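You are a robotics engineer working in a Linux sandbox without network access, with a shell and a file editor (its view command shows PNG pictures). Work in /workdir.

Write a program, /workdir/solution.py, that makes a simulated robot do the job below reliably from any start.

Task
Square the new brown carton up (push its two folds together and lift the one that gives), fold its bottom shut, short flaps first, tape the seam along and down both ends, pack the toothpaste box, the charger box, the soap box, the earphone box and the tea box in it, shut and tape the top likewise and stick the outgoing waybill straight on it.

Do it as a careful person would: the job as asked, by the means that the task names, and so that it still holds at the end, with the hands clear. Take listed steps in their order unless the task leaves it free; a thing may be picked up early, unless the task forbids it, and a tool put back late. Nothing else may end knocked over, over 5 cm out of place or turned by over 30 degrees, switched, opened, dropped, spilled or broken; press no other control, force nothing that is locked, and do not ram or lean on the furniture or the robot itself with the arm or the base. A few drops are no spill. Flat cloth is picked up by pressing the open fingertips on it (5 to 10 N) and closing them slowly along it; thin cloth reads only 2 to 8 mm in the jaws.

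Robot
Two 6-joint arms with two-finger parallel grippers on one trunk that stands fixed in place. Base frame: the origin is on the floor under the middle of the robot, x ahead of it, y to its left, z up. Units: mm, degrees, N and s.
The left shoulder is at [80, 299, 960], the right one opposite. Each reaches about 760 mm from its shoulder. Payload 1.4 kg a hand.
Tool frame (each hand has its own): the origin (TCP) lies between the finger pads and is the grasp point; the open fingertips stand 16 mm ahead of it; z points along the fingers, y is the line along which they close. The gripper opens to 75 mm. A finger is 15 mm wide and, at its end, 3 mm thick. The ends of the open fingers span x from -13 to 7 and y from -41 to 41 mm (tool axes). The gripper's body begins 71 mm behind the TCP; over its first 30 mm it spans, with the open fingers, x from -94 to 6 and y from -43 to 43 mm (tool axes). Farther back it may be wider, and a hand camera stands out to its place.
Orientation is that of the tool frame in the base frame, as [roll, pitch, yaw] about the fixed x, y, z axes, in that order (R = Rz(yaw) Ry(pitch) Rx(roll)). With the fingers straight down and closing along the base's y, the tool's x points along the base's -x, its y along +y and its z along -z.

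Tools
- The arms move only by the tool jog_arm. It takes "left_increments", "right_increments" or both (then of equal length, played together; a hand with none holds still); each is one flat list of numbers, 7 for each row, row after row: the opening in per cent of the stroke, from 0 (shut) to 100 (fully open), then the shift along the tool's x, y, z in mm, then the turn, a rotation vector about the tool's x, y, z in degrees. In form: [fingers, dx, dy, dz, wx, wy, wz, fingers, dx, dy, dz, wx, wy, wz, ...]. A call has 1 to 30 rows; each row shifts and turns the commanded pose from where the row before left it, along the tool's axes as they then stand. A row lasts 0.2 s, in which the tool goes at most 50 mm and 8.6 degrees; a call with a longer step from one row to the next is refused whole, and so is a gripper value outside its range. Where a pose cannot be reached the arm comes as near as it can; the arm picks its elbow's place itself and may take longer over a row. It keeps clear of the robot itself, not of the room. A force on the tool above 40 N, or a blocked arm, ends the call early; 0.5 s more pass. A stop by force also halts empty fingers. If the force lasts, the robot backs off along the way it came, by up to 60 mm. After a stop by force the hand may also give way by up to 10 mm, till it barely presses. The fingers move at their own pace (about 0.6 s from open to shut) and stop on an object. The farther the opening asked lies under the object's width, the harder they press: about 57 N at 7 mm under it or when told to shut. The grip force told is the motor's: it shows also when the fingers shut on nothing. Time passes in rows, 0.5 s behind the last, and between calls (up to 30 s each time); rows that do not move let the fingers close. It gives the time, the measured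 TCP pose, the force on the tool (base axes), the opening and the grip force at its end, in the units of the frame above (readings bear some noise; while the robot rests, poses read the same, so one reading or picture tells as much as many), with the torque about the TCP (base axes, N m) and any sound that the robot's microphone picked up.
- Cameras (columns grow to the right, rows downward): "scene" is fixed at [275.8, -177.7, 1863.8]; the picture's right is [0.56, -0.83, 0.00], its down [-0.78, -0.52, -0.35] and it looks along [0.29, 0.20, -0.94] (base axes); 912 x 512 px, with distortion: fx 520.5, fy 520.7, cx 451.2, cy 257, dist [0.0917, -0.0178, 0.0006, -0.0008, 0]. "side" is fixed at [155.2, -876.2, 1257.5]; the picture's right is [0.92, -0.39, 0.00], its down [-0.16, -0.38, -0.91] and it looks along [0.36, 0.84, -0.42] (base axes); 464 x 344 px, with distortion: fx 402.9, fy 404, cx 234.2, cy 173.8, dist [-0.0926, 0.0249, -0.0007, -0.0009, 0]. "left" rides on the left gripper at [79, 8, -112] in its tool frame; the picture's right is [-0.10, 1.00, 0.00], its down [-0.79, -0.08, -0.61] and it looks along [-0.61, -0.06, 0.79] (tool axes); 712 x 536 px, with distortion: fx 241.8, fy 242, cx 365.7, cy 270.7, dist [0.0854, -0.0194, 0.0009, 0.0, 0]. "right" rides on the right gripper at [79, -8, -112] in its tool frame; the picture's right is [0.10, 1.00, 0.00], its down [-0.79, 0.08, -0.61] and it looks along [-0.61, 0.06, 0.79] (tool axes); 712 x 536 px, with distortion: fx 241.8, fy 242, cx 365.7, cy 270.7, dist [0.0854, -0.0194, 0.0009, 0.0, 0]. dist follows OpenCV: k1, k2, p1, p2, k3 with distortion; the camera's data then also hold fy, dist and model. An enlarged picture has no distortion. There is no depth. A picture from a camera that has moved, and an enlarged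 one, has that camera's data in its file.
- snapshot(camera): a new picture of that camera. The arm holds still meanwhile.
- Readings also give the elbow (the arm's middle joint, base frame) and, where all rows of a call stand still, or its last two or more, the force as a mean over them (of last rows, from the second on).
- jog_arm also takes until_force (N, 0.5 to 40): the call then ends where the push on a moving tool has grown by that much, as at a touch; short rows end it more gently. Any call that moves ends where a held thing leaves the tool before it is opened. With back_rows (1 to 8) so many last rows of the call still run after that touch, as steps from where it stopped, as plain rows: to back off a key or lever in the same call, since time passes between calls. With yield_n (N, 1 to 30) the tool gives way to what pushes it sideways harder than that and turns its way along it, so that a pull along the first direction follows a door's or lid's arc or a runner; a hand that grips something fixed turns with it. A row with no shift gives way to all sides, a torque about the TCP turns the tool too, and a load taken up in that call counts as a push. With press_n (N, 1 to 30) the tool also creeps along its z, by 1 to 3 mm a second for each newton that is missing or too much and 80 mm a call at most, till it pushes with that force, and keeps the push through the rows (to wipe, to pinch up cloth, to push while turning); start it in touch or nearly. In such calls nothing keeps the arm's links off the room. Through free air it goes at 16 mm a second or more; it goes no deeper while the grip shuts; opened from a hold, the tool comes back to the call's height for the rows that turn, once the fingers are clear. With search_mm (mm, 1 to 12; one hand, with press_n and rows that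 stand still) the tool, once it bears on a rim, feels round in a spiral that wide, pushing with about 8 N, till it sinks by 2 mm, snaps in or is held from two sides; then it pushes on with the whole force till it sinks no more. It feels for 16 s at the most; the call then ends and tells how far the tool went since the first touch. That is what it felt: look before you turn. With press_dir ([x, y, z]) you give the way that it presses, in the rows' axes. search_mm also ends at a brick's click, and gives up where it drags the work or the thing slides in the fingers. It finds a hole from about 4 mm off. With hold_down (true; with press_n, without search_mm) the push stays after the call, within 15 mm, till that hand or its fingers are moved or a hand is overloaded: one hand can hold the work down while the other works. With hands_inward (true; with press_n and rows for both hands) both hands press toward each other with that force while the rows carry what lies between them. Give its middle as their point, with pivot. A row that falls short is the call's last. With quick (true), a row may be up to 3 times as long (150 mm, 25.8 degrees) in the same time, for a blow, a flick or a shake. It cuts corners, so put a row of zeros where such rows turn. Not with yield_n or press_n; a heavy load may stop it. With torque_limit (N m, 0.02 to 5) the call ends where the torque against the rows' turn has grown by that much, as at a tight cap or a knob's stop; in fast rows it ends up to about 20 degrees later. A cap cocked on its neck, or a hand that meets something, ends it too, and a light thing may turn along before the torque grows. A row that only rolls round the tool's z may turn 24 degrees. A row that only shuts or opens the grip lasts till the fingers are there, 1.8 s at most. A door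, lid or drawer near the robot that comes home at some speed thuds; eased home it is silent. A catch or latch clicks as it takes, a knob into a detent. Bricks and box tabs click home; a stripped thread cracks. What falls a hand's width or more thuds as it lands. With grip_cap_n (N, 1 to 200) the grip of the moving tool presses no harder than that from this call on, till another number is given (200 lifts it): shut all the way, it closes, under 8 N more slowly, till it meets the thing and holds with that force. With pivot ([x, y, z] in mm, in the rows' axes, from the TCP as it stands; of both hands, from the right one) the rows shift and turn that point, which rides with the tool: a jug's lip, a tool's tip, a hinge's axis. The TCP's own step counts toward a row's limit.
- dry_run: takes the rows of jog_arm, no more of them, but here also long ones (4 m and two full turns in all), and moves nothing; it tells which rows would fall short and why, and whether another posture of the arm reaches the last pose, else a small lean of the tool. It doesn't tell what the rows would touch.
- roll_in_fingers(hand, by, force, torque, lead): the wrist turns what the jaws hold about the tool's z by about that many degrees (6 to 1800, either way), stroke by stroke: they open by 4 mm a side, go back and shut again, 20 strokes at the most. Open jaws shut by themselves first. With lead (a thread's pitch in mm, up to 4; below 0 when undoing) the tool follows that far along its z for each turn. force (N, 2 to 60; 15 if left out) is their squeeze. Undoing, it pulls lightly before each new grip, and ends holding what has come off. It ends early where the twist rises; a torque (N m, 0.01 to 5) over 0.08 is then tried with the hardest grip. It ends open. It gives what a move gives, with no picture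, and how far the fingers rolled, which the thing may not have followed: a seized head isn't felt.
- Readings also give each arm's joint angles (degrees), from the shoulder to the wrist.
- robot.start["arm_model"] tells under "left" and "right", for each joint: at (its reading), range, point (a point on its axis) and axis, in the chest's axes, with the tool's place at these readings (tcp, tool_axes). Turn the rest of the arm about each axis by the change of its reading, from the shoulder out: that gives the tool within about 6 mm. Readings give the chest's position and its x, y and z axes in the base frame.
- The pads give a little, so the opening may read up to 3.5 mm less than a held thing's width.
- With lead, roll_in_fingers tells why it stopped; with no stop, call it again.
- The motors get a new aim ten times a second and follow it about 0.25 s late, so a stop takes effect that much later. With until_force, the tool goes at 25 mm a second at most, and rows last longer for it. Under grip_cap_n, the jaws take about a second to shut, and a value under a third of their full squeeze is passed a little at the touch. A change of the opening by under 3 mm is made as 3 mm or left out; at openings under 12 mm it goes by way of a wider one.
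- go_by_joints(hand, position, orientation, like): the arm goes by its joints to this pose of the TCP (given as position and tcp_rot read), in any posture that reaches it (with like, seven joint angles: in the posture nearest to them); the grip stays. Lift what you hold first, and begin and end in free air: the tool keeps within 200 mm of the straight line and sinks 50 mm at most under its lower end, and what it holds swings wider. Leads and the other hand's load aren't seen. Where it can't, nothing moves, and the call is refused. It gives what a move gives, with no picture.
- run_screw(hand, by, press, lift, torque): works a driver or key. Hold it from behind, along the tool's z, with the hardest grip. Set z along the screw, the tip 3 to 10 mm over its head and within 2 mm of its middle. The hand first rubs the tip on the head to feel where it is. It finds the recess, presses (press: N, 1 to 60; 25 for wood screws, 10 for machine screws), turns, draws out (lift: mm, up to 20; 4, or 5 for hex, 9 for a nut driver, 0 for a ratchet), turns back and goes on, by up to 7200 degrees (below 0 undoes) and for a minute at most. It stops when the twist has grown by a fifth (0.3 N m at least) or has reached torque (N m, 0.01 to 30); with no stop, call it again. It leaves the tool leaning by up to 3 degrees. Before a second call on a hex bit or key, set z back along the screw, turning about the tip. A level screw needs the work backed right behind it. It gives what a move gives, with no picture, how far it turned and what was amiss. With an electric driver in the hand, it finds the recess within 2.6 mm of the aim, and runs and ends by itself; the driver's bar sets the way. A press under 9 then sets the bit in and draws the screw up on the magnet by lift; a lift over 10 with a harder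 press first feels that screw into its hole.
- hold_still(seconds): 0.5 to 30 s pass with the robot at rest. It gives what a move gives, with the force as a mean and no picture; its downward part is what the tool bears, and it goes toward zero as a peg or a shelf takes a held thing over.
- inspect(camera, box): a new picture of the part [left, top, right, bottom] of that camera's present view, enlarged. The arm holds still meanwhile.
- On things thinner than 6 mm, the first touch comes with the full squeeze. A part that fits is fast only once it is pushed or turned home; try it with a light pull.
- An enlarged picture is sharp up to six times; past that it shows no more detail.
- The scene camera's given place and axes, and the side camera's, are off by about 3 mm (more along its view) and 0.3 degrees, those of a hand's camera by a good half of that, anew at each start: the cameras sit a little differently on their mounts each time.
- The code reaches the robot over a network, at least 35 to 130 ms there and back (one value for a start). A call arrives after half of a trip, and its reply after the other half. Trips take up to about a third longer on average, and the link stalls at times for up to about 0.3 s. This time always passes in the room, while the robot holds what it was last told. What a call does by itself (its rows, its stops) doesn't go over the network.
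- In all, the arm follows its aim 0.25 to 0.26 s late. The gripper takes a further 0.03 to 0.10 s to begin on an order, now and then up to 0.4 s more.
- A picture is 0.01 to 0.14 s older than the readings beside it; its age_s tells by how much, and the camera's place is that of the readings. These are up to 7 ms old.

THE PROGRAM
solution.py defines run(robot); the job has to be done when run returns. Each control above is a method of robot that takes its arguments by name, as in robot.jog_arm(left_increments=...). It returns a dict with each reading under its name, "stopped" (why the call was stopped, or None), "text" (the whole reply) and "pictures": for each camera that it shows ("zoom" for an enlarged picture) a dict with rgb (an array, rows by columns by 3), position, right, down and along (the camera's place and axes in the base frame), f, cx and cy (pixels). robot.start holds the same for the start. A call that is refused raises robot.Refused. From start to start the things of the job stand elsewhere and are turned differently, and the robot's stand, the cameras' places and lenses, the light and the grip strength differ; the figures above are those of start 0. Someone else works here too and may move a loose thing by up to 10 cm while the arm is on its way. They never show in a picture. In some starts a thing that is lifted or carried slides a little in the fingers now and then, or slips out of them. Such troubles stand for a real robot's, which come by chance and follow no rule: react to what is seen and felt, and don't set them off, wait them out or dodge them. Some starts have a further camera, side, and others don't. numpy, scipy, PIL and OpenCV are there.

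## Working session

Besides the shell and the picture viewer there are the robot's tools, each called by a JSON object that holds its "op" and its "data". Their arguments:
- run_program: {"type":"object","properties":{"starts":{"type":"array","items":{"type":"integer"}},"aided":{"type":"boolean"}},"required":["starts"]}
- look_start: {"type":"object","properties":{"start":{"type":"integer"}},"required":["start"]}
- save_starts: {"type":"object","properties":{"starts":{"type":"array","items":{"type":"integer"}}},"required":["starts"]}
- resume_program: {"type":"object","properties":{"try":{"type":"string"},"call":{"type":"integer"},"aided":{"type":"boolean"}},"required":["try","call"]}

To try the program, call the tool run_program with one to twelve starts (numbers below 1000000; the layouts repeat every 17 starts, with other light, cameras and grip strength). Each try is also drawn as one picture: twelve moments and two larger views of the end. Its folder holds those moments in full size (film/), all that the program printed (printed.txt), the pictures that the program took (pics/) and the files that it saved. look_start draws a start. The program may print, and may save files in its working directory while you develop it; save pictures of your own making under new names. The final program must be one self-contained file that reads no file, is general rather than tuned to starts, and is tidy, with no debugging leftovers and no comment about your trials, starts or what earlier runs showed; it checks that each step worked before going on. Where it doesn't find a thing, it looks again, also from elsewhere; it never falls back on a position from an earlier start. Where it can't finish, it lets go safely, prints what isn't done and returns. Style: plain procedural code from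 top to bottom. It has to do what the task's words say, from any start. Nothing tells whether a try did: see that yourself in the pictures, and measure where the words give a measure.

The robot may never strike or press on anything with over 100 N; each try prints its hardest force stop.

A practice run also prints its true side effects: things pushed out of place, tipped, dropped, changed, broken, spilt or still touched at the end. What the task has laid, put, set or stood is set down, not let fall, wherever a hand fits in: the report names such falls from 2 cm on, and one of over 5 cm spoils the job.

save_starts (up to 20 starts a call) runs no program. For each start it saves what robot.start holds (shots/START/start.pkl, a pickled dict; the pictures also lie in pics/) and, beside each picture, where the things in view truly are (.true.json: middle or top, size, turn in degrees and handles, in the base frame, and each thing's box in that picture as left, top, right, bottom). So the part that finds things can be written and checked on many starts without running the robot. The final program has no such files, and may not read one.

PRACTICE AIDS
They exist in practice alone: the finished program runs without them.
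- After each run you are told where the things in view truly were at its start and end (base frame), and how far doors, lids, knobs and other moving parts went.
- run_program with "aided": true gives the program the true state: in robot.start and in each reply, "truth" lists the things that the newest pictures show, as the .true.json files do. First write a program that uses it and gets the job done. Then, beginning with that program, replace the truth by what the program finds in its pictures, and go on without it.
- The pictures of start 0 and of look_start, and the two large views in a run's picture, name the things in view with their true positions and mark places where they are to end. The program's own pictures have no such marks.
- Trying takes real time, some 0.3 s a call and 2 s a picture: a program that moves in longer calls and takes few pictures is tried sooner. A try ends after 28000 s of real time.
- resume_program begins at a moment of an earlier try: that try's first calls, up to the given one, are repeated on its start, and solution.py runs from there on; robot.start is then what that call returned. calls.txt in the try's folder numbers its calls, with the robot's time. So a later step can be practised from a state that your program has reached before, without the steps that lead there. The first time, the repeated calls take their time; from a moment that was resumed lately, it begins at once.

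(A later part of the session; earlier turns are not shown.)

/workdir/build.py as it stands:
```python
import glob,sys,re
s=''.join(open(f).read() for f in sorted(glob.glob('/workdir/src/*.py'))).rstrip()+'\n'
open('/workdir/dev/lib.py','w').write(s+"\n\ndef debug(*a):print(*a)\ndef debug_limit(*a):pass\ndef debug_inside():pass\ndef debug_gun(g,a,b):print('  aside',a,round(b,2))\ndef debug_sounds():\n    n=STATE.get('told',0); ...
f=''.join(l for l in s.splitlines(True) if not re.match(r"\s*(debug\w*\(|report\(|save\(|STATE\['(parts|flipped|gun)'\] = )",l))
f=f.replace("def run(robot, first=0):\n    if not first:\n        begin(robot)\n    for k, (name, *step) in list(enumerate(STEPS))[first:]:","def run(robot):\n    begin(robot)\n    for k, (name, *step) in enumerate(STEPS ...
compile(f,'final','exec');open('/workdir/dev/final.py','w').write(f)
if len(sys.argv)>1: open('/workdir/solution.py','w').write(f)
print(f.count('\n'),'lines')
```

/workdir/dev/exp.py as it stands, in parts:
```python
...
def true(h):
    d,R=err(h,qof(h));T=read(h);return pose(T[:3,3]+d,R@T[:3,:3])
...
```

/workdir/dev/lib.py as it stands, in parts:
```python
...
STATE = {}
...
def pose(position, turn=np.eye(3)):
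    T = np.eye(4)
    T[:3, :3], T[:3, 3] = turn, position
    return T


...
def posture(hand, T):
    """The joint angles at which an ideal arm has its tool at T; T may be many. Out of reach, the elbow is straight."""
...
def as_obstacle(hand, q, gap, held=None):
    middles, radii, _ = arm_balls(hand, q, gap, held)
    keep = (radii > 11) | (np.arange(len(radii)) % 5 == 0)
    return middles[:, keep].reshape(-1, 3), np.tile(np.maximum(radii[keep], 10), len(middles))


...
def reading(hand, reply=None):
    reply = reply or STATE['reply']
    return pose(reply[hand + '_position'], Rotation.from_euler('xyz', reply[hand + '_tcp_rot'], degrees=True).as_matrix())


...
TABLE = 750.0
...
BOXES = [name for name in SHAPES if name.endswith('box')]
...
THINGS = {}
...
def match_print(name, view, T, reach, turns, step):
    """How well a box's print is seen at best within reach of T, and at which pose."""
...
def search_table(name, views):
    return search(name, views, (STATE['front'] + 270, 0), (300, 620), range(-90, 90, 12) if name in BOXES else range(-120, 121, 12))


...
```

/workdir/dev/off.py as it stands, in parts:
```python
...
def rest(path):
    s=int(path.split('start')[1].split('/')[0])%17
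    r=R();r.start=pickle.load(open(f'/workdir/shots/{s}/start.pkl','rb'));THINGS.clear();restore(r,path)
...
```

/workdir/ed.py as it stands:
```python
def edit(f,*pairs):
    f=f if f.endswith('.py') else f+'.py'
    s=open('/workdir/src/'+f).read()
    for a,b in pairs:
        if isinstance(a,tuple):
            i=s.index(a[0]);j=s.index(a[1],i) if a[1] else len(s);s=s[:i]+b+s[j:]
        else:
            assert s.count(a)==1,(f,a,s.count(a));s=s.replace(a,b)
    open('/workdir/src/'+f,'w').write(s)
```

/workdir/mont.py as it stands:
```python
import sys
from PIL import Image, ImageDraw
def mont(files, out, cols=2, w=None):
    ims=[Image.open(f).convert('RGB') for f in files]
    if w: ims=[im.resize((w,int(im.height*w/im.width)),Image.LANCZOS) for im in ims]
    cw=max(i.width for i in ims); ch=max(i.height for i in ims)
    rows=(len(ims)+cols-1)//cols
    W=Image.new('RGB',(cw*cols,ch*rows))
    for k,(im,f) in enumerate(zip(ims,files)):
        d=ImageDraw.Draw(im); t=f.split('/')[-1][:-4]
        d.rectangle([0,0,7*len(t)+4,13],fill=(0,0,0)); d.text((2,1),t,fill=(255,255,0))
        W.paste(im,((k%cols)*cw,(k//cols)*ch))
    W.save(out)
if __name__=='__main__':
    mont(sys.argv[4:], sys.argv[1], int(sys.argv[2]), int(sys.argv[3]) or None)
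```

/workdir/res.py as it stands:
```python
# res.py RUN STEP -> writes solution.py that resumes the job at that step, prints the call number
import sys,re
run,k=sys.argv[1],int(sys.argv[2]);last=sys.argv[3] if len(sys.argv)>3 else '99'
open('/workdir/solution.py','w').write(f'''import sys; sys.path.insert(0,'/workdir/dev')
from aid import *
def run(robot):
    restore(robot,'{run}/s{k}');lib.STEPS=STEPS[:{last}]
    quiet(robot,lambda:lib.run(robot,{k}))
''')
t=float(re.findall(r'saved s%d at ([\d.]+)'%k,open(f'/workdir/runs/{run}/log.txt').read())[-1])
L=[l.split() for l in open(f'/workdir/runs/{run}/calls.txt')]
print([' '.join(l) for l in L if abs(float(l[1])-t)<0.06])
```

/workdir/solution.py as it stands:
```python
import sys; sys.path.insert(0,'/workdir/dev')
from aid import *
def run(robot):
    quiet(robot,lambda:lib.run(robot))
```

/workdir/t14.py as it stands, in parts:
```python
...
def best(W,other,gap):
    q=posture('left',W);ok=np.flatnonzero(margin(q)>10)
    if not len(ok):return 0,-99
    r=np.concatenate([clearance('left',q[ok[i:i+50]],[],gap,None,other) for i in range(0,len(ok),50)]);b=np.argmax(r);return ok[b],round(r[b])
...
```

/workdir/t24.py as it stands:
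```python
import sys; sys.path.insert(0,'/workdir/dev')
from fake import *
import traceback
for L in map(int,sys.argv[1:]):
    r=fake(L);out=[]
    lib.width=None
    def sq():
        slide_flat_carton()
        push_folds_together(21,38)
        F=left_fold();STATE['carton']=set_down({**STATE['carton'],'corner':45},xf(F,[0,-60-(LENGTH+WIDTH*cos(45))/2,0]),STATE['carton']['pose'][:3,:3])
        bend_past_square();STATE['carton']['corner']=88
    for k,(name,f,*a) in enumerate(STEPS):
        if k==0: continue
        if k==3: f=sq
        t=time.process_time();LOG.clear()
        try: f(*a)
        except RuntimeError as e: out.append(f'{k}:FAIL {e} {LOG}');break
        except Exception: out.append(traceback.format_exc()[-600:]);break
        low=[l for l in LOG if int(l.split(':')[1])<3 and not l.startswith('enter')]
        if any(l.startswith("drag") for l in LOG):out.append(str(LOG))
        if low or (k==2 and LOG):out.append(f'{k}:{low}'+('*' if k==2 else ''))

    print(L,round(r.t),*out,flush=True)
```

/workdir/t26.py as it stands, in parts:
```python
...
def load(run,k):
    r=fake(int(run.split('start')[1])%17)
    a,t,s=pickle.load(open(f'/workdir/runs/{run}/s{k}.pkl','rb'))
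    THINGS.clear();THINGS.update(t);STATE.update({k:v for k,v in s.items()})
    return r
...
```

```bash
cd /workdir && (timeout 560 python t24.py 0 1 2 3 4 5 6 7 8 > /tmp/a.txt 2>&1 & timeout 560 python t24.py 9 10 11 12 13 14 15 16 > /tmp/b.txt 2>&1; wait); cut -c1-330 /tmp/a.txt /tmp/b.txt
```

```text
/workdir/dev/lib.py:428: UserWarning: Gimbal lock detected. Setting third angle to zero since it is not possible to uniquely determine all angles.
  reply = note(STATE['robot'].jog_arm(**increments, **options))
0 315 .py", line 16, in <module>
    try: f(*a)
         ~^^^^
  File "/workdir/dev/lib.py", line 2081, in tape_seam
    lay_tape(grip)
    ~~~~~~~~^^^^^^
  File "/workdir/dev/lib.py", line 2025, in lay_tape
    aside, clear = seen_aside(grip)
                   ~~~~~~~~~~^^^^^^
  File "/workdir/dev/lib.py", line 1994, in seen_aside
    facing = heading(xf(inv(G), view_pose(view)[:3, 3]) - ROLLER)
                                ~~~~~~~~~^^^^^^
  File "/workdir/dev/lib.py", line 747, in view_pose
    if view['camera'] in HANDS:
       ~~~~^^^^^^^^^^
TypeError: 'NoneType' object is not subscriptable

1 317 .py", line 16, in <module>
    try: f(*a)
         ~^^^^
  File "/workdir/dev/lib.py", line 2081, in tape_seam
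    lay_tape(grip)
    ~~~~~~~~^^^^^^
  File "/workdir/dev/lib.py", line 2025, in lay_tape
    aside, clear = seen_aside(grip)
                   ~~~~~~~~~~^^^^^^
  File "/workdir/dev/lib.py", line 1994, in seen_aside
    facing = heading(xf(inv(G), view_pose(view)[:3, 3]) - ROLLER)
                                ~~~~~~~~~^^^^^^
  File "/workdir/dev/lib.py", line 747, in view_pose
    if view['camera'] in HANDS:
       ~~~~^^^^^^^^^^
TypeError: 'NoneType' object is not subscriptable

2 315 .py", line 16, in <module>
    try: f(*a)
         ~^^^^
  File "/workdir/dev/lib.py", line 2081, in tape_seam
    lay_tape(grip)
    ~~~~~~~~^^^^^^
  File "/workdir/dev/lib.py", line 2025, in lay_tape
    aside, clear = seen_aside(grip)
                   ~~~~~~~~~~^^^^^^
  File "/workdir/dev/lib.py", line 1994, in seen_aside
    facing = heading(xf(inv(G), view_pose(view)[:3, 3]) - ROLLER)
                                ~~~~~~~~~^^^^^^
  File "/workdir/dev/lib.py", line 747, in view_pose
    if view['camera'] in HANDS:
       ~~~~^^^^^^^^^^
TypeError: 'NoneType' object is not subscriptable

3 334 2:[]* .py", line 16, in <module>
    try: f(*a)
         ~^^^^
  File "/workdir/dev/lib.py", line 2081, in tape_seam
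    lay_tape(grip)
    ~~~~~~~~^^^^^^
  File "/workdir/dev/lib.py", line 2025, in lay_tape
    aside, clear = seen_aside(grip)
                   ~~~~~~~~~~^^^^^^
  File "/workdir/dev/lib.py", line 1994, in seen_aside
    facing = heading(xf(inv(G), view_pose(view)[:3, 3]) - ROLLER)
                                ~~~~~~~~~^^^^^^
  File "/workdir/dev/lib.py", line 747, in view_pose
    if view['camera'] in HANDS:
       ~~~~^^^^^^^^^^
TypeError: 'NoneType' object is not subscriptable

4 334 2:[]* .py", line 16, in <module>
    try: f(*a)
         ~^^^^
  File "/workdir/dev/lib.py", line 2081, in tape_seam
    lay_tape(grip)
    ~~~~~~~~^^^^^^
  File "/workdir/dev/lib.py", line 2025, in lay_tape
    aside, clear = seen_aside(grip)
                   ~~~~~~~~~~^^^^^^
  File "/workdir/dev/lib.py", line 1994, in seen_aside
    facing = heading(xf(inv(G), view_pose(view)[:3, 3]) - ROLLER)
                                ~~~~~~~~~^^^^^^
  File "/workdir/dev/lib.py", line 747, in view_pose
    if view['camera'] in HANDS:
       ~~~~^^^^^^^^^^
TypeError: 'NoneType' object is not subscriptable

5 333 1:['take:-0', 'take:-0'] 2:[]* .py", line 16, in <module>
    try: f(*a)
         ~^^^^
  File "/workdir/dev/lib.py", line 2081, in tape_seam
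    lay_tape(grip)
    ~~~~~~~~^^^^^^
  File "/workdir/dev/lib.py", line 2025, in lay_tape
    aside, clear = seen_aside(grip)
                   ~~~~~~~~~~^^^^^^
  File "/workdir/dev/lib.py", line 1994, in seen_aside
    facing = heading(xf(inv(G), view_pose(view)[:3, 3]) - ROLLER)
                                ~~~~~~~~~^^^^^^
  File "/workdir/dev/lib.py", line 747, in view_pose
    if view['camera'] in HANDS:
       ~~~~^^^^^^^^^^
TypeError: 'NoneType' object is not subscriptable

6 340 2:[]* .py", line 16, in <module>
    try: f(*a)
         ~^^^^
  File "/workdir/dev/lib.py", line 2081, in tape_seam
    lay_tape(grip)
    ~~~~~~~~^^^^^^
  File "/workdir/dev/lib.py", line 2025, in lay_tape
    aside, clear = seen_aside(grip)
                   ~~~~~~~~~~^^^^^^
  File "/workdir/dev/lib.py", line 1994, in seen_aside
    facing = heading(xf(inv(G), view_pose(view)[:3, 3]) - ROLLER)
                                ~~~~~~~~~^^^^^^
  File "/workdir/dev/lib.py", line 747, in view_pose
    if view['camera'] in HANDS:
       ~~~~^^^^^^^^^^
TypeError: 'NoneType' object is not subscriptable

7 339 2:[]* .py", line 16, in <module>
    try: f(*a)
         ~^^^^
  File "/workdir/dev/lib.py", line 2081, in tape_seam
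    lay_tape(grip)
    ~~~~~~~~^^^^^^
  File "/workdir/dev/lib.py", line 2025, in lay_tape
    aside, clear = seen_aside(grip)
                   ~~~~~~~~~~^^^^^^
  File "/workdir/dev/lib.py", line 1994, in seen_aside
    facing = heading(xf(inv(G), view_pose(view)[:3, 3]) - ROLLER)
                                ~~~~~~~~~^^^^^^
  File "/workdir/dev/lib.py", line 747, in view_pose
    if view['camera'] in HANDS:
       ~~~~^^^^^^^^^^
TypeError: 'NoneType' object is not subscriptable

8 311 1:['take:-0', 'take:-0'] .py", line 16, in <module>
    try: f(*a)
         ~^^^^
  File "/workdir/dev/lib.py", line 2081, in tape_seam
    lay_tape(grip)
    ~~~~~~~~^^^^^^
  File "/workdir/dev/lib.py", line 2025, in lay_tape
    aside, clear = seen_aside(grip)
                   ~~~~~~~~~~^^^^^^
  File "/workdir/dev/lib.py", line 1994, in seen_aside
    facing = heading(xf(inv(G), view_pose(view)[:3, 3]) - ROLLER)
                                ~~~~~~~~~^^^^^^
  File "/workdir/dev/lib.py", line 747, in view_pose
    if view['camera'] in HANDS:
       ~~~~^^^^^^^^^^
TypeError: 'NoneType' object is not subscriptable

/workdir/dev/lib.py:428: UserWarning: Gimbal lock detected. Setting third angle to zero since it is not possible to uniquely determine all angles.
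  reply = note(STATE['robot'].jog_arm(**increments, **options))
9 343 1:['take:-1', 'take:-1'] 2:[]* .py", line 16, in <module>
    try: f(*a)
         ~^^^^
  File "/workdir/dev/lib.py", line 2081, in tape_seam
    lay_tape(grip)
    ~~~~~~~~^^^^^^
  File "/workdir/dev/lib.py", line 2025, in lay_tape
    aside, clear = seen_aside(grip)
                   ~~~~~~~~~~^^^^^^
  File "/workdir/dev/lib.py", line 1994, in seen_aside
    facing = heading(xf(inv(G), view_pose(view)[:3, 3]) - ROLLER)
                                ~~~~~~~~~^^^^^^
  File "/workdir/dev/lib.py", line 747, in view_pose
    if view['camera'] in HANDS:
       ~~~~^^^^^^^^^^
TypeError: 'NoneType' object is not subscriptable

10 340 2:[]* .py", line 16, in <module>
    try: f(*a)
         ~^^^^
  File "/workdir/dev/lib.py", line 2081, in tape_seam
    lay_tape(grip)
    ~~~~~~~~^^^^^^
  File "/workdir/dev/lib.py", line 2025, in lay_tape
    aside, clear = seen_aside(grip)
                   ~~~~~~~~~~^^^^^^
  File "/workdir/dev/lib.py", line 1994, in seen_aside
    facing = heading(xf(inv(G), view_pose(view)[:3, 3]) - ROLLER)
                                ~~~~~~~~~^^^^^^
  File "/workdir/dev/lib.py", line 747, in view_pose
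    if view['camera'] in HANDS:
       ~~~~^^^^^^^^^^
TypeError: 'NoneType' object is not subscriptable

11 310 .py", line 16, in <module>
    try: f(*a)
         ~^^^^
  File "/workdir/dev/lib.py", line 2081, in tape_seam
    lay_tape(grip)
    ~~~~~~~~^^^^^^
  File "/workdir/dev/lib.py", line 2025, in lay_tape
    aside, clear = seen_aside(grip)
                   ~~~~~~~~~~^^^^^^
  File "/workdir/dev/lib.py", line 1994, in seen_aside
    facing = heading(xf(inv(G), view_pose(view)[:3, 3]) - ROLLER)
                                ~~~~~~~~~^^^^^^
  File "/workdir/dev/lib.py", line 747, in view_pose
    if view['camera'] in HANDS:
       ~~~~^^^^^^^^^^
TypeError: 'NoneType' object is not subscriptable

12 356 2:[]* .py", line 16, in <module>
    try: f(*a)
         ~^^^^
  File "/workdir/dev/lib.py", line 2081, in tape_seam
    lay_tape(grip)
    ~~~~~~~~^^^^^^
  File "/workdir/dev/lib.py", line 2025, in lay_tape
    aside, clear = seen_aside(grip)
                   ~~~~~~~~~~^^^^^^
  File "/workdir/dev/lib.py", line 1994, in seen_aside
    facing = heading(xf(inv(G), view_pose(view)[:3, 3]) - ROLLER)
                                ~~~~~~~~~^^^^^^
  File "/workdir/dev/lib.py", line 747, in view_pose
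    if view['camera'] in HANDS:
       ~~~~^^^^^^^^^^
TypeError: 'NoneType' object is not subscriptable

13 335 2:[]* .py", line 16, in <module>
    try: f(*a)
         ~^^^^
  File "/workdir/dev/lib.py", line 2081, in tape_seam
    lay_tape(grip)
    ~~~~~~~~^^^^^^
  File "/workdir/dev/lib.py", line 2025, in lay_tape
    aside, clear = seen_aside(grip)
                   ~~~~~~~~~~^^^^^^
  File "/workdir/dev/lib.py", line 1994, in seen_aside
    facing = heading(xf(inv(G), view_pose(view)[:3, 3]) - ROLLER)
                                ~~~~~~~~~^^^^^^
  File "/workdir/dev/lib.py", line 747, in view_pose
    if view['camera'] in HANDS:
       ~~~~^^^^^^^^^^
TypeError: 'NoneType' object is not subscriptable

14 332 2:[]* .py", line 16, in <module>
    try: f(*a)
         ~^^^^
  File "/workdir/dev/lib.py", line 2081, in tape_seam
    lay_tape(grip)
    ~~~~~~~~^^^^^^
  File "/workdir/dev/lib.py", line 2025, in lay_tape
    aside, clear = seen_aside(grip)
                   ~~~~~~~~~~^^^^^^
  File "/workdir/dev/lib.py", line 1994, in seen_aside
    facing = heading(xf(inv(G), view_pose(view)[:3, 3]) - ROLLER)
                                ~~~~~~~~~^^^^^^
  File "/workdir/dev/lib.py", line 747, in view_pose
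    if view['camera'] in HANDS:
       ~~~~^^^^^^^^^^
TypeError: 'NoneType' object is not subscriptable

15 330 2:[]* .py", line 16, in <module>
    try: f(*a)
         ~^^^^
  File "/workdir/dev/lib.py", line 2081, in tape_seam
    lay_tape(grip)
    ~~~~~~~~^^^^^^
  File "/workdir/dev/lib.py", line 2025, in lay_tape
    aside, clear = seen_aside(grip)
                   ~~~~~~~~~~^^^^^^
  File "/workdir/dev/lib.py", line 1994, in seen_aside
    facing = heading(xf(inv(G), view_pose(view)[:3, 3]) - ROLLER)
                                ~~~~~~~~~^^^^^^
  File "/workdir/dev/lib.py", line 747, in view_pose
    if view['camera'] in HANDS:
       ~~~~^^^^^^^^^^
TypeError: 'NoneType' object is not subscriptable

16 314 .py", line 16, in <module>
    try: f(*a)
         ~^^^^
  File "/workdir/dev/lib.py", line 2081, in tape_seam
    lay_tape(grip)
    ~~~~~~~~^^^^^^
  File "/workdir/dev/lib.py", line 2025, in lay_tape
    aside, clear = seen_aside(grip)
                   ~~~~~~~~~~^^^^^^
  File "/workdir/dev/lib.py", line 1994, in seen_aside
    facing = heading(xf(inv(G), view_pose(view)[:3, 3]) - ROLLER)
                                ~~~~~~~~~^^^^^^
  File "/workdir/dev/lib.py", line 747, in view_pose
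    if view['camera'] in HANDS:
       ~~~~^^^^^^^^^^
TypeError: 'NoneType' object is not subscriptable
```

```bash
cd /workdir && grep -n "seen_grip" dev/*.py | grep -v "lib.py\|final.py" | cut -c1-200; sed -i 's/lib.seen_grip=lambda[^;]*/lib.seen_aside=lambda grip:(0,1)/' dev/fake.py; grep -n "seen_aside" dev/fake.py | cut -c1-250; python - <<'EOF'
import pickle,numpy as np
a,t,s=pickle.load(open('/workdir/runs/139_start96/s1.pkl','rb'))
for n,T in t.items():print(n,T[:2,3].round(),round(np.degrees(np.arctan2(T[1,0],T[0,0]))))
print(s['front'],s['left'])
EOF
ls runs/139_start96/pics | grep png | head -50 | tr '\n' ' '; grep -n "charger" runs/139_start96/log.txt | tail -8 | cut -c1-150
```

```text
dev/fake.py:37:    lib.seen_grip=lambda g,l:g
37:    lib.seen_aside=lambda grip:(0,1)
toothpaste box [266. 365.] -86
soap box [566. 422.] -71
earphone box [489. 243.] -92
tea box [443. 460.] -31
gun [ 384. -272.] 1
feeder [ 394. -424.] 28
charger box [789. -23.] 86
220 544
000_left.png 000_right.png 000_scene.png 000_side.png 003_scene.png 004_zoom.png 008_left.png 011_left.png 015_left.png 018_left.png 022_left.png 025_left.png 029_left.png 034_right.png 037_right.png 041_right.png 045_right.png 049_right.png 053_right.png 056_right.png 062_left.png 065_right.png 069_right.png 073_left.png 076_scene.png 079_left.png 082_right.png 086_right.png 090_left.png 092_scene.png 095_left.png 099_right.png 1001_left.png 1002_scene.png 1008_left.png 1013_left.png 1022_scene.png 1023_side.png 102_left.png 1040_scene.png 1041_side.png 1045_scene.png 1046_side.png 1049_zoom.png 1050_scene.png 1051_side.png 1052_scene.png 1053_side.png 1054_scene.png 1055_left.png 12:  near charger box 0.34 [-58. -80.] 0
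13:  near charger box 0.3 [-93. 135.] 78
14:  near charger box 0.32 [124.  -1.] 84
245:STEP 12 pack the charger box
246:  near charger box 0.26 [46. 86.] -78
247:  near charger box 0.68 [2. 0.] 1
248:  near charger box 0.68 [-1.  0.] -1
250:  near charger box 0.63 [2. 1.] 2
```

```bash
cd /workdir && P=runs/139_start96/pics; python mont.py view/m.png 2 760 $P/003_scene.png $P/076_scene.png $P/062_left.png $P/079_left.png
```

```text
(no output)
```

View /workdir/view/m.png

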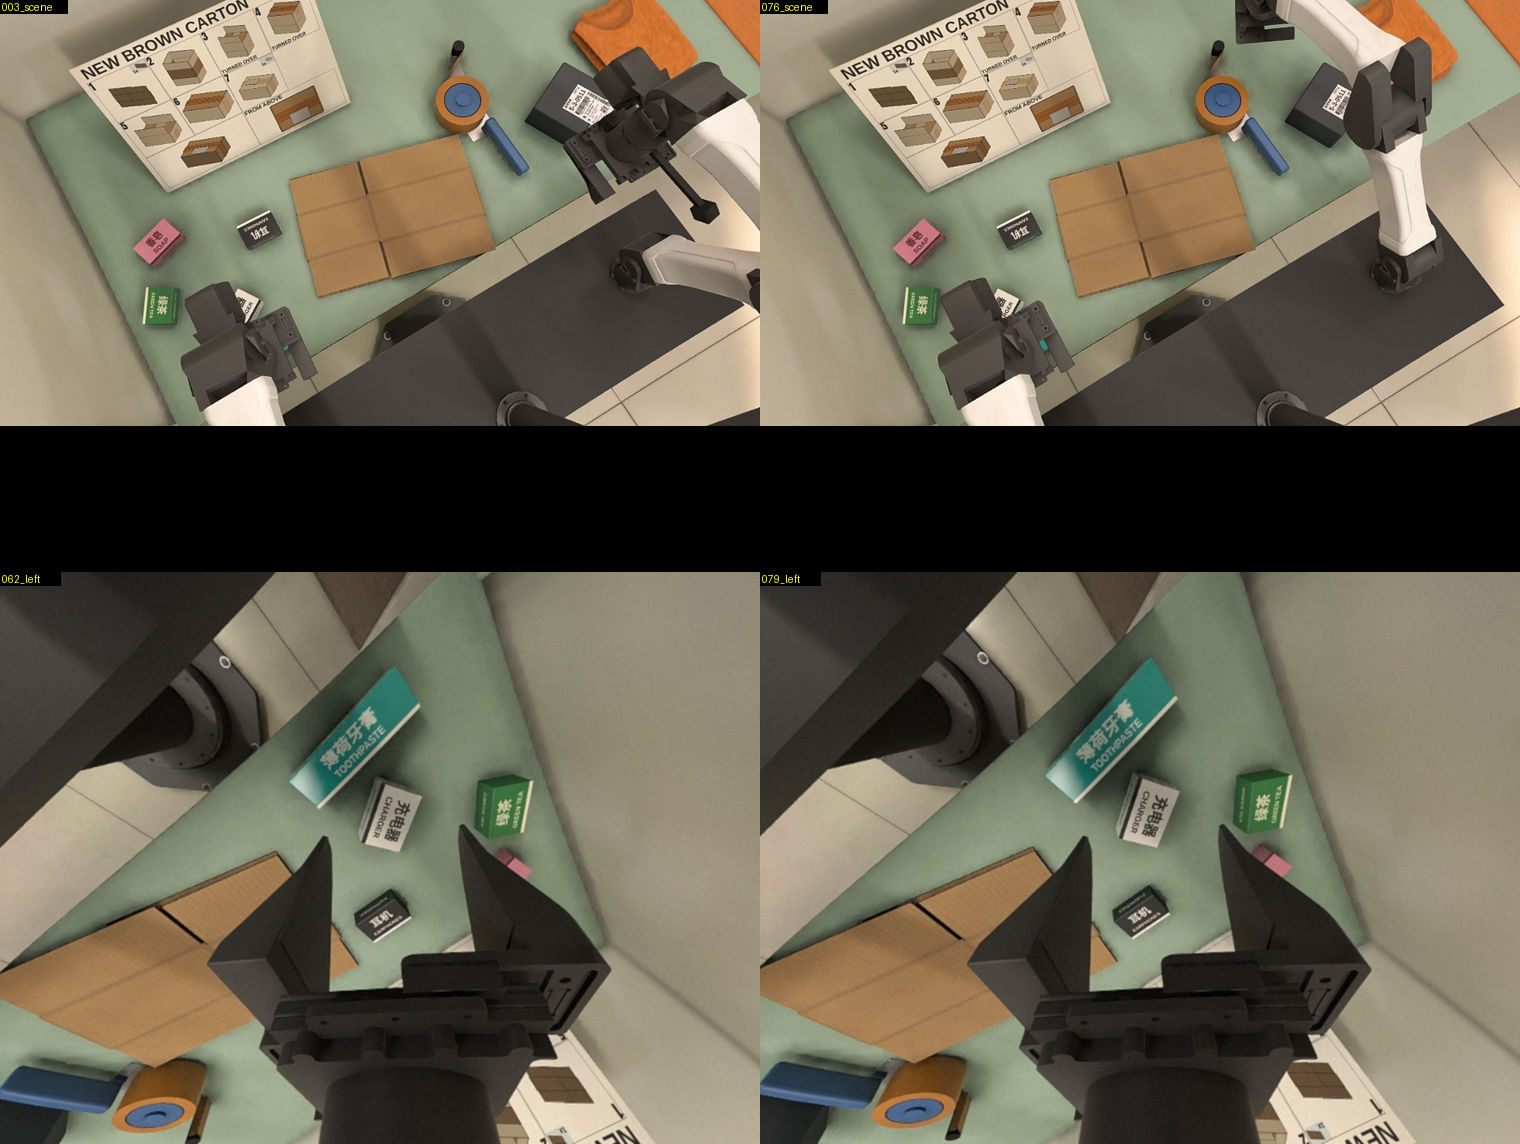

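```bash
cd /workdir && cat src/d_see.py | sed -n 1,112p; cat dev/off.py | cut -c1-240; tail -4 src/e_find.py
```

```text
# ---------------------------------------------------------------- pictures

CAMERA_AT = np.array([79.0, 0, -112])
TABLE_GREEN = np.array([-0.19, -0.17])
SIGHT = unit(np.array([-0.26, 0, 1]))


def take_view(camera, picture):
    place = pose(picture['position'], np.array([picture['right'], picture['down'], picture['along']]).T)
    lens = np.array([[picture['f'], 0, picture['cx']], [0, picture.get('fy', picture['f']), picture['cy']], [0, 0, 1]])
    view = dict(camera=camera, rgb=picture['rgb'], lens=lens, dist=np.array(picture.get('dist', np.zeros(5)), float), place=place,
                arms=[as_obstacle(hand, joints(hand), finger_gap(hand), ARM[hand]['held']) for hand in HANDS if hand != camera])
    if camera in HANDS:
        view.update(q=joints(camera), gap=finger_gap(camera), place=inv(reading(camera)) @ place)
    return view


def look(camera, point=None, radius=200):
    """A new picture; enlarged about a point, if one is given."""
    robot, whole = STATE['robot'], STATE['whole'].get(camera)
    if camera in HANDS:
        wait(0.6)
    if point is not None and whole is not None:
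        whole = {**whole, 'q': joints(camera)} if camera in HANDS else whole
        size = np.array(whole['rgb'].shape[1::-1])
        half = radius * whole['lens'][0, 0] / np.linalg.norm(view_pose(whole)[:3, 3] - point) * size / size[1]
        middle = np.clip(project(whole, point)[0], half, size - half)
        if (half < size / 2).all():
            box = np.r_[middle - half, middle + half].astype(int).tolist()
            return take_view(camera, note(robot.inspect(camera=camera, box=box))['pictures']['zoom'])
    STATE['whole'][camera] = take_view(camera, note(robot.snapshot(camera=camera))['pictures'][camera])
    return STATE['whole'][camera]


def view_pose(view):
    if view['camera'] in HANDS:
        return tool_pose(view['camera'], view['q']) @ pose(ARM[view['camera']]['errors'][9:]) @ view['place']
    error = STATE['scene error']
    return pose(view['place'][:3, 3] + error[:3], from_vector(error[3:]) @ view['place'][:3, :3])


def project(view, points):
    """The pixels at which points are seen; far outside the picture for those that lie beside or behind the camera."""
    x, y, z = xf(inv(view_pose(view)), np.reshape(points, (-1, 3))).T
    ahead = z > 0.5 * np.hypot(x, y)
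    x, y = x / np.where(ahead, z, 1e9), y / np.where(ahead, z, 1e9)
    r, (k1, k2, p1, p2, _) = x * x + y * y, view['dist']
    grow = 1 + k1 * r + k2 * r * r
    flat = np.c_[x * grow + 2 * p1 * x * y + p2 * (r + 2 * x * x), y * grow + 2 * p2 * x * y + p1 * (r + 2 * y * y), np.ones(len(x))]
    return np.where(ahead[:, None], flat @ view['lens'][:2].T, -1e4)


def sight_lines(view, pixels):
    """The directions, in the camera's axes, in which these pixels look."""
    if len(pixels) == 0:
        return np.zeros((0, 3))
    flat = cv2.undistortPoints(np.array(pixels, float).reshape(-1, 1, 2), view['lens'], view['dist'])[:, 0]
    return unit(np.c_[flat, np.ones(len(flat))])


def on_plane(view, pixels, height):
    T = view_pose(view)
    rays = sight_lines(view, pixels) @ T[:3, :3].T
    return T[:3, 3] + rays * (height - T[2, 3]) / np.minimum(rays[:, 2:], -1e-3)


def sample(view, image, points, outside=0):
    """What an image that goes with this view shows at points in space, laid out in rows and columns."""
    pixels = project(view, points).reshape(points.shape[:2] + (2,)).astype('f4')
    return cv2.remap(image.astype('f4'), pixels, None, cv2.INTER_LINEAR, borderValue=(outside,) * 3)


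def grid(frame, xs, ys):
    return xf(frame, np.stack(np.meshgrid(xs, ys, [0.0], indexing='ij'), -1)[:, :, 0])


def tint(view):
    """For each pixel, how much redder, bluer and brighter it is than the table, as logarithms."""
    if 'tint' not in view:
        red, green, blue = np.log(cv2.GaussianBlur(view['rgb'].astype('f4'), (0, 0), 0.8) + 4).transpose(2, 0, 1)
        colour = np.dstack([red - green, blue - green, green])
        if view['camera'] not in STATE['table colour']:
            seen = sample(view, colour, grid(shift(z=TABLE), np.arange(330, 620, 6), np.arange(-500, 500, 6))).reshape(-1, 3)
            seen = seen[(seen[:, 2] > 3.9) & (np.abs(seen[:, :2] - TABLE_GREEN).max(1) < 0.14)]
            alike = (np.abs(seen[::8, None, :2] - seen[:, :2]).max(2) < 0.025)
            STATE['table colour'][view['camera']] = np.median(seen[alike[np.argmax(alike.sum(1))]], 0)
        view['tint'] = (colour - STATE['table colour'][view['camera']]).transpose(2, 0, 1)
    return view['tint']


def is_table(view, within=0.11):
    red, blue, light = tint(view)
    return (np.hypot(red, blue) < within) & (light > -1.1)


def is_brown(view):
    red, blue, light = tint(view)
    return (red > 0.18) & (blue < -0.08) & (np.abs(red - blue - 0.58) < 0.25) & (light > -1.6)


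def disc(radius):
    return cv2.getStructuringElement(cv2.MORPH_ELLIPSE, (2 * radius + 1,) * 2)


def grow(mask, by):
    """Widens a mask by so many pixels, or narrows it."""
    return (cv2.dilate if by > 0 else cv2.erode)(mask.astype('u1'), disc(abs(by))) > 0


def patches(mask, least):
import sys; sys.path.insert(0,'/workdir/dev')
from aid import *
class R:pass
def load(run):
    s=int(run.split('start')[1])%17
    r=R();r.start=pickle.load(open(f'/workdir/shots/{s}/start.pkl','rb'));begin(r);THINGS.clear()
    return pickle.load(open(f'/workdir/runs/{run}/survey.pkl','rb'))
def sheet(ims,cols,w,name='view/m.png'):
    ims=[cv2.resize(np.asarray(i).astype('u1'),(w,int(w*ims[0].shape[0]/ims[0].shape[1])),interpolation=cv2.INTER_AREA) for i in ims];ims+=[ims[0]*0]*(-len(ims)%cols)
    Image.fromarray(np.vstack([np.hstack(ims[i:i+cols]) for i in range(0,len(ims),cols)])).save('/workdir/'+name)
def overlay(v,blocks=(),lines=None):
    im=np.ascontiguousarray(v['rgb']).copy()
    for C in corners(blocks) if len(blocks) else ():
        for a in range(8):
            for b in(1,2,4):
                if not a&b:
                    u=project(v,np.linspace(C[a],C[a+b],6))
                    if (np.abs(u)<3000).all():cv2.polylines(im,[(u*16).astype('i4')],False,(0,255,255),1,cv2.LINE_AA,4)
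    if lines is not None:
        for u in project(v,xf(view_pose(v),lines*100)):cv2.circle(im,tuple(u.round().astype(int)),2,(255,0,0),-1)
    return im
def loadcal(run):
    spot,views,tr=load(run);p,e,a=pickle.load(open('/workdir/view/cal.pkl','rb'))[run];STATE['scene error']=e
    for h in HANDS:ARM[h]['errors']=a[h]
    return p,views,tr
def rest(path):
    s=int(path.split('start')[1].split('/')[0])%17
    r=R();r.start=pickle.load(open(f'/workdir/shots/{s}/start.pkl','rb'));THINGS.clear();restore(r,path)
def thing_blocks(): return [b for n,T in THINGS.items() for b in bulk(n,T)]
def ortho(v,z=TABLE+30,xs=np.arange(800,100,-3),ys=np.arange(650,-650,-3)):
    P=grid(shift(z=z),xs,ys);im=sample(v,v['rgb'],P);w=unhidden(v,P);im[w==0]*=[1,.3,.3];return im
        if scores[name] < 0.5:
            find_thing(name, HANDS[name not in BOXES])
    for hand in HANDS:
        park(hand)
```

```bash
cd /workdir && cat runs/139_start96/pics/062_left.json | head -c 600; echo; cat > e6.py <<'EOF'
import sys; sys.path.insert(0,'/workdir/dev')
from off import *
import json,glob,os
def views_of(run,upto=75):
    s=int(run.split('start')[1])%17
    st=pickle.load(open(f'/workdir/shots/{s}/start.pkl','rb'));out=[]
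    for f in sorted(glob.glob(f'runs/{run}/pics/0*.json')):
        n,cam=os.path.basename(f)[:-5].split('_')[:2]
        if len(n)>3 or not 3<=int(n)<=upto or cam not in('left','scene') or 'true' in f:continue
        p=json.load(open(f));p['rgb']=np.array(Image.open(f[:-5]+'.png').convert('RGB'))
        place=pose(p['position'],np.array([p['right'],p['down'],p['along']]).T)
        v=dict(camera=cam,rgb=p['rgb'],lens=np.array([[p['f'],0,p['cx']],[0,p.get('fy',p['f']),p['cy']],[0,0,1]]),dist=np.array(p.get('dist',np.zeros(5)),float),place=place,arms=[],n=n)
        if cam=='left':
            q=st['pictures']['left'];mount=inv(reading('left',st))@pose(q['position'],np.array([q['right'],q['down'],q['along']]).T)
            v.update(q=posture('left',place@inv(mount)),gap=75,place=mount)
        else:v['arms']=[as_obstacle(h,posture(h,PARKED[h]),75) for h in HANDS]
        out.append(v)
    return out
for run in sys.argv[1:]:
    rest(run+'/s1');V=[v for v in views_of(run) if v['camera']=='scene' or int(v['n'])>58]
    s=int(run.split('start')[1])%17;tr={}
    for f in glob.glob(f'shots/{s}/pics/*.true.json'):
        j=json.load(open(f));tr.update({t['name']:t for t in (j if isinstance(j,list) else j['things'])})
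    out=[];t0=time.time();keep=dict(THINGS)
    for name in BOXES:
        centre=pose([STATE['front']+270,STATE['left']-330,TABLE])
        m=[(*match_print(name,v,centre,330,range(0,360,8),2.5),v['camera']) for v in V]
        ref=tr[name]['centre'][:2] if name in tr else keep[name][:2,3]
        good=[round(a,2) for a,T,c in m if np.linalg.norm(T[:2,3]-ref)<30];bad=[round(a,2) for a,T,c in m if np.linalg.norm(T[:2,3]-ref)>=30]
        out.append(f'{name[:4]} {max(good,default=0):.2f}/{max(bad,default=0):.2f}')
    print(run,len(V),*out,'%.1fs'%((time.time()-t0)/5))
EOF
python e6.py 139_start96 139_start90 139_start91 139_start92 139_start93 139_start94 139_start97 139_start112 131_start98 131_start99 131_start100 131_start101 131_start102 131_start104 2>&1 | cut -c1-200; grep -h "  near" runs/1[23]*/log.txt | awk '{s=$(NF-3); if ($3=="box") s=$4; else s=$3; if (s<0.45) print $2,s}' | sort | uniq -c | awk '{printf "%s %s x%s, ",$2,$3,$1}'
```

```text
{"position": [235.5, 350.6, 1064.6], "right": [0.523, 0.8186, 0.2374], "down": [0.652, -0.5637, 0.5072], "along": [0.5489, -0.1105, -0.8285], "f": 241.8, "cx": 365.7, "cy": 270.7, "fy": 242.0, "dist": [0.0854, -0.0194, 0.0009, 0.0, 0], "model": "radial", "age_s": 0.111}
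139_start96 3 toot 0.76/0.39 char 0.84/0.60 soap 0.81/0.44 earp 0.84/0.00 tea  0.85/0.44 1.2s
139_start90 4 toot 0.80/0.00 char 0.00/0.61 soap 0.84/0.00 earp 0.81/0.66 tea  0.84/0.00 1.6s
139_start91 2 toot 0.64/0.00 char 0.78/0.59 soap 0.89/0.36 earp 0.83/0.00 tea  0.83/0.00 0.8s
139_start92 2 toot 0.82/0.00 char 0.82/0.59 soap 0.76/0.00 earp 0.85/0.64 tea  0.83/0.48 0.8s
139_start93 3 toot 0.76/0.00 char 0.84/0.60 soap 0.84/0.00 earp 0.77/0.59 tea  0.75/0.48 1.2s
139_start94 2 toot 0.77/0.40 char 0.82/0.57 soap 0.87/0.37 earp 0.76/0.59 tea  0.85/0.00 0.8s
139_start97 2 toot 0.85/0.00 char 0.78/0.00 soap 0.80/0.00 earp 0.76/0.00 tea  0.70/0.00 0.8s
139_start112 2 toot 0.75/0.00 char 0.79/0.54 soap 0.87/0.36 earp 0.83/0.00 tea  0.79/0.00 0.8s
131_start98 2 toot 0.77/0.00 char 0.82/0.00 soap 0.83/0.37 earp 0.82/0.00 tea  0.83/0.00 0.8s
131_start99 2 toot 0.81/0.00 char 0.76/0.55 soap 0.82/0.00 earp 0.87/0.61 tea  0.81/0.00 0.8s
131_start100 3 toot 0.82/0.40 char 0.78/0.61 soap 0.87/0.40 earp 0.76/0.60 tea  0.80/0.52 1.3s
131_start101 2 toot 0.81/0.00 char 0.77/0.58 soap 0.85/0.00 earp 0.76/0.61 tea  0.82/0.52 0.8s
131_start102 2 toot 0.86/0.00 char 0.79/0.00 soap 0.84/0.54 earp 0.81/0.59 tea  0.80/0.40 0.8s
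131_start104 3 toot 0.61/0.00 char 0.84/0.51 soap 0.83/0.40 earp 0.81/0.61 tea  0.81/0.00 1.2s
charger 0.26 x1, charger 0.28 x1, charger 0.29 x2, charger 0.3 x5, charger 0.31 x2, charger 0.32 x3, charger 0.33 x1, charger 0.34 x2, charger 0.35 x2, charger 0.36 x1, charger 0.38 x3, charger 0.4 x1, earphone 0.27 x1, feeder 0.27 x1, feeder 0.28 x3, feeder 0.29 x6, feeder 0.3 x4, feeder 0.31 x3, feeder 0.32 x3, feeder 0.33 x5, feeder 0.34 x2, feeder 0.35 x1, feeder 0.36 x4, feeder 0.37 x13, feeder 0.41 x1, gun 0.32 x1, gun 0.36 x2, gun 0.37 x1, gun 0.41 x1, gun 0.42 x1, gun 0.44 x1, toothpaste 0.42 x1, toothpaste 0.43 x1, 
```

```bash
cd /workdir && python - <<'EOF'
from ed import edit
edit('e_find',
('''

def unknown_things(near):''','''

def search_print(name, views):
    """Where on the boxes' side of the table a box's print is seen best. Unlike its colour, that shows in a shadow too."""
    middle = pose([STATE['front'] + 270, STATE['left'] - 330, TABLE])
    return max((match_print(name, view, middle, 330, range(0, 360, 8), 2.5) for view in views), key=lambda match: match[0])


def unknown_things(near):'''))
edit('i_pick',
("score > 0.44 - 0.04 * choice","score > 0.44 - 0.02 * choice"),
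("        THINGS[name] = search_table(name, views)[1]","        THINGS[name] = (search_print if name in BOXES and choice != 1 else search_table)(name, views)[1]"))
EOF
python build.py; (timeout 560 python t24.py 0 1 2 3 4 5 6 7 8 > /tmp/a.txt 2>/dev/null & timeout 560 python t24.py 9 10 11 12 13 14 15 16 > /tmp/b.txt 2>/dev/null; wait); cat /tmp/a.txt /tmp/b.txt | cut -c1-260 | head -40
```

```text
2487 lines
0 1229
1 1175
2 1213 ['drag:66', 'press:30', 'fetch:9', 'put:30', 'pack:6', 'enter:9', 'enter:11', 'enter:15', 'enter:15', 'enter:14', 'enter:14']
3 1235 2:[]* ['drag:68', 'press:30', 'fetch:10', 'put:30', 'pack:10', 'enter:11', 'enter:15', 'enter:15', 'enter:15', 'enter:14', 'enter:14']
4 1198 2:[]*
5 1224 1:['take:-0', 'take:-0'] 2:[]* 20:['take:-0']
6 1255 2:[]* ['drag:68', 'press:29', 'fetch:10', 'put:30', 'pack:6', 'enter:9', 'enter:11', 'enter:15', 'enter:15', 'enter:14', 'enter:14']
7 1176 2:[]*
8 1151 1:['take:-0', 'take:-0'] 20:['take:-0']
9 1241 1:['take:-1', 'take:-1'] 2:[]* ['drag:48', 'press:15', 'fetch:8', 'put:15', 'pack:10', 'enter:9', 'enter:11', 'enter:16', 'enter:15', 'enter:15', 'enter:14'] 20:['take:-1']
10 1252 2:[]* ['drag:68', 'press:30', 'fetch:9', 'put:30', 'pack:6', 'enter:9', 'enter:11', 'enter:15', 'enter:15', 'enter:14', 'enter:14'] ['drag:68', 'press:29', 'fetch:12', 'put:30', 'pack:9', 'enter:5', 'enter:5', 'enter:16', 'enter:16', 'enter:15', 'enter
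11 1169
12 1208 2:[]*
13 1229 2:[]*
14 1185 2:[]*
15 1166 2:[]*
16 1251
```

```bash
cd /workdir && python res.py 139_start94 11 12
```

```text
['655 849.2 s jog_arm']
```

{"op": "resume_program", "data": {"try": "139_start94", "call": 655, "aided": true}}

```text
start 94: the program ran to its end; ended at 988 s after 115 calls; force stops 1, the hardest at 40 N; side effects: none; picture: runs/140_start94/film.png
truly, at the start (base frame, mm): new brown carton middle [302.0, 110.0, 752.0], turned -77.0 degrees; toothpaste box middle [207.0, 385.0, 767.0], turned 70.0 degrees; new brown carton inside top [259.0, 100.0, 828.0], turned -77.0 degrees; charger box middle [523.0, 171.0, 767.0], turned -101.0 degrees; soap box middle [308.0, 459.0, 765.0], turned -104.0 degrees; earphone box middle [311.0, 332.0, 764.0], turned 179.0 degrees; tea box middle [420.0, 348.0, 770.0], turned 105.0 degrees; outgoing waybill middle [217.0, -445.0, 825.0], turned -86.0 degrees; new brown carton back wall middle [335.0, -36.0, 761.0], turned to 178.0 degrees (shut 90.0, open 0.0); new brown carton back bottom flap middle [249.0, -56.0, 761.0], turned to 0.0 degrees (shut 90.0, open 0.0); new brown carton right bottom flap middle [260.0, -89.0, 754.0], turned to -0.0 degrees (shut 90.0, open 0.0); new brown carton right wall middle [343.0, -71.0, 754.0], turned to 2.0 degrees (shut 90.0, open 0.0); new brown carton front bottom flap middle [216.0, 90.0, 752.0], turned to 0.0 degrees (shut 90.0, open 0.0); new brown carton back top flap middle [422.0, -17.0, 761.0], turned to 0.0 degrees (shut 90.0, open 0.0); new brown carton left bottom flap middle [212.0, 126.0, 758.0], turned to 0.0 degrees (shut 90.0, open 0.0); new brown carton left wall middle [295.0, 144.0, 758.0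], turned to 2.0 degrees (shut 90.0, open 0.0)
truly, at the end (base frame, mm): new brown carton middle [461.0, 25.0, 802.0], turned -37.0 degrees; toothpaste box middle [458.0, -27.0, 774.0], turned 144.0 degrees; new brown carton inside top [415.0, -36.0, 758.0], turned -37.0 degrees; charger box middle [523.0, 302.0, 767.0], turned -90.0 degrees; soap box middle [317.0, 458.0, 765.0], turned -105.0 degrees; earphone box middle [311.0, 332.0, 764.0], turned 179.0 degrees; tea box middle [420.0, 348.0, 770.0], turned 105.0 degrees; outgoing waybill middle [217.0, -445.0, 825.0], turned -86.0 degrees; label feeder middle [253.0, -442.0, 787.0], turned -86.0 degrees; new brown carton back top flap middle [374.0, -101.0, 891.0], turned to 0.9 degrees (shut 90.0, open 0.0); new brown carton left top flap middle [327.0, 29.0, 887.0], turned to -1.3 degrees (shut 90.0, open 0.0); new brown carton back wall middle [374.0, -102.0, 802.0], turned to 92.5 degrees (shut 90.0, open 0.0); door lever middle [-11.0, 572.0, 1021.0], turned to -0.0 degrees (shut 0.0, open 40.0); new brown carton left wall middle [328.0, 29.0, 802.0], turned to 87.5 degrees (shut 90.0, open 0.0); new brown carton right top flap middle [507.0, -105.0, 887.0], turned to 0.1 degrees (shut 90.0, open 0.0); new brown carton back bottom flap middle [397.0, -71.0, 752.0], turned to 90.1 degrees (shut 90.0, open 0.0)
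truly, parts that move: new brown carton back wall turns from 90 (shut) to 0 (open) degrees: 178 at the start, 45 to 178 on the way, 92.5 at the end; new brown carton back bottom flap turns from 90 (shut) to 0 (open) degrees: 0 at the start, -11.8 to 90.4 on the way, 90.1 at the end; new brown carton right bottom flap turns from 90 (shut) to 0 (open) degrees: -0 at the start, -2.1 to 150.4 on the way, 89.9 at the end; new brown carton right wall turns from 90 (shut) to 0 (open) degrees: 2 at the start, 2 to 135 on the way, 87.5 at the end; new brown carton front bottom flap turns from 90 (shut) to 0 (open) degrees: 0 at the start, 0 to 90.4 on the way, 90.2 at the end; new brown carton back top flap turns from 90 (shut) to 0 (open) degrees: 0 at the start, -0.4 to 4.1 on the way, 0.9 at the end; new brown carton left bottom flap turns from 90 (shut) to 0 (open) degrees: 0 at the start, -1.3 to 149.8 on the way, 89.9 at the end; new brown carton left wall turns from 90 (shut) to 0 (open) degrees: 2 at the start, 2 to 135 on the way, 87.5 at the end
STEP 11 pack the toothpaste box | cuts 0 retries 1 | Done.
```

```bash
cd /workdir && cut -c1-170 runs/140_start94/log.txt | head -50
```

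```text
STEP 11 pack the toothpaste box
  near toothpaste box 0.66 [-3. -1.] 0
  near toothpaste box 0.66 [-1.  0.] 0
drag a box 49 0
press on a box 7 50
  near toothpaste box 0.67 [-4. -3.] 1
  near toothpaste box 0.67 [ 1. -0.] -1
fetch a box 10 (0, 89)
  near toothpaste box 0.56 [-0. -1.] 1
  alike 0.96 1444.0
  alike 0.93 1388.0
  gap 40.0 [ 2.9  2.6 -0.4]
put a box down 19 2068
  near toothpaste box 0.65 [-3.  4.] 0
pack a box 9 (0, 81)
  near toothpaste box 0.62 [0. 2.] 0
  alike 0.94 766.0
  alike 0.91 855.0
  gap 39.4 [1.8 1.5 6.3]
above th 92.5 [424 -43 802] az 143 xz -0 Z [  0   0 100] fl [1 0 1 0] [-3  2 -2] [-7  4  3] give 13 4
stuck th 92.5 [424 -42 802] az 143 xz -0 Z [  0   0 100] fl [1 0 1 0] [-2  1 11] [-7  4  3] give 3 4
again lower 1
in th 92.5 [419 -39 803] az 143 xz 1 Z [  1   0 100] fl [1 0 1 0] [ 5 -4 11] [-7  4  3] give 3 4
out th 92.5 [418 -39 803] az 143 xz -0 Z [  0   0 100] fl [-1  0  1  0] [ -1  -1 -11] [-7  4  3] give 16 4
  found [406. -43.] 143.0 92.2 [ 0.  0.  0.  0. 90. 90. 90. 90.] 1.0
rest th 92.5 [417 -39 802] az 143 xz -0 Z [  0   0 100] fl [-1  0  1  0] [-5 -4  0] [-7  4  3] give 3 4
inside ('too', [-26, -34, 19], 1, 0)
saved s12 at 986.4
Done.
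```

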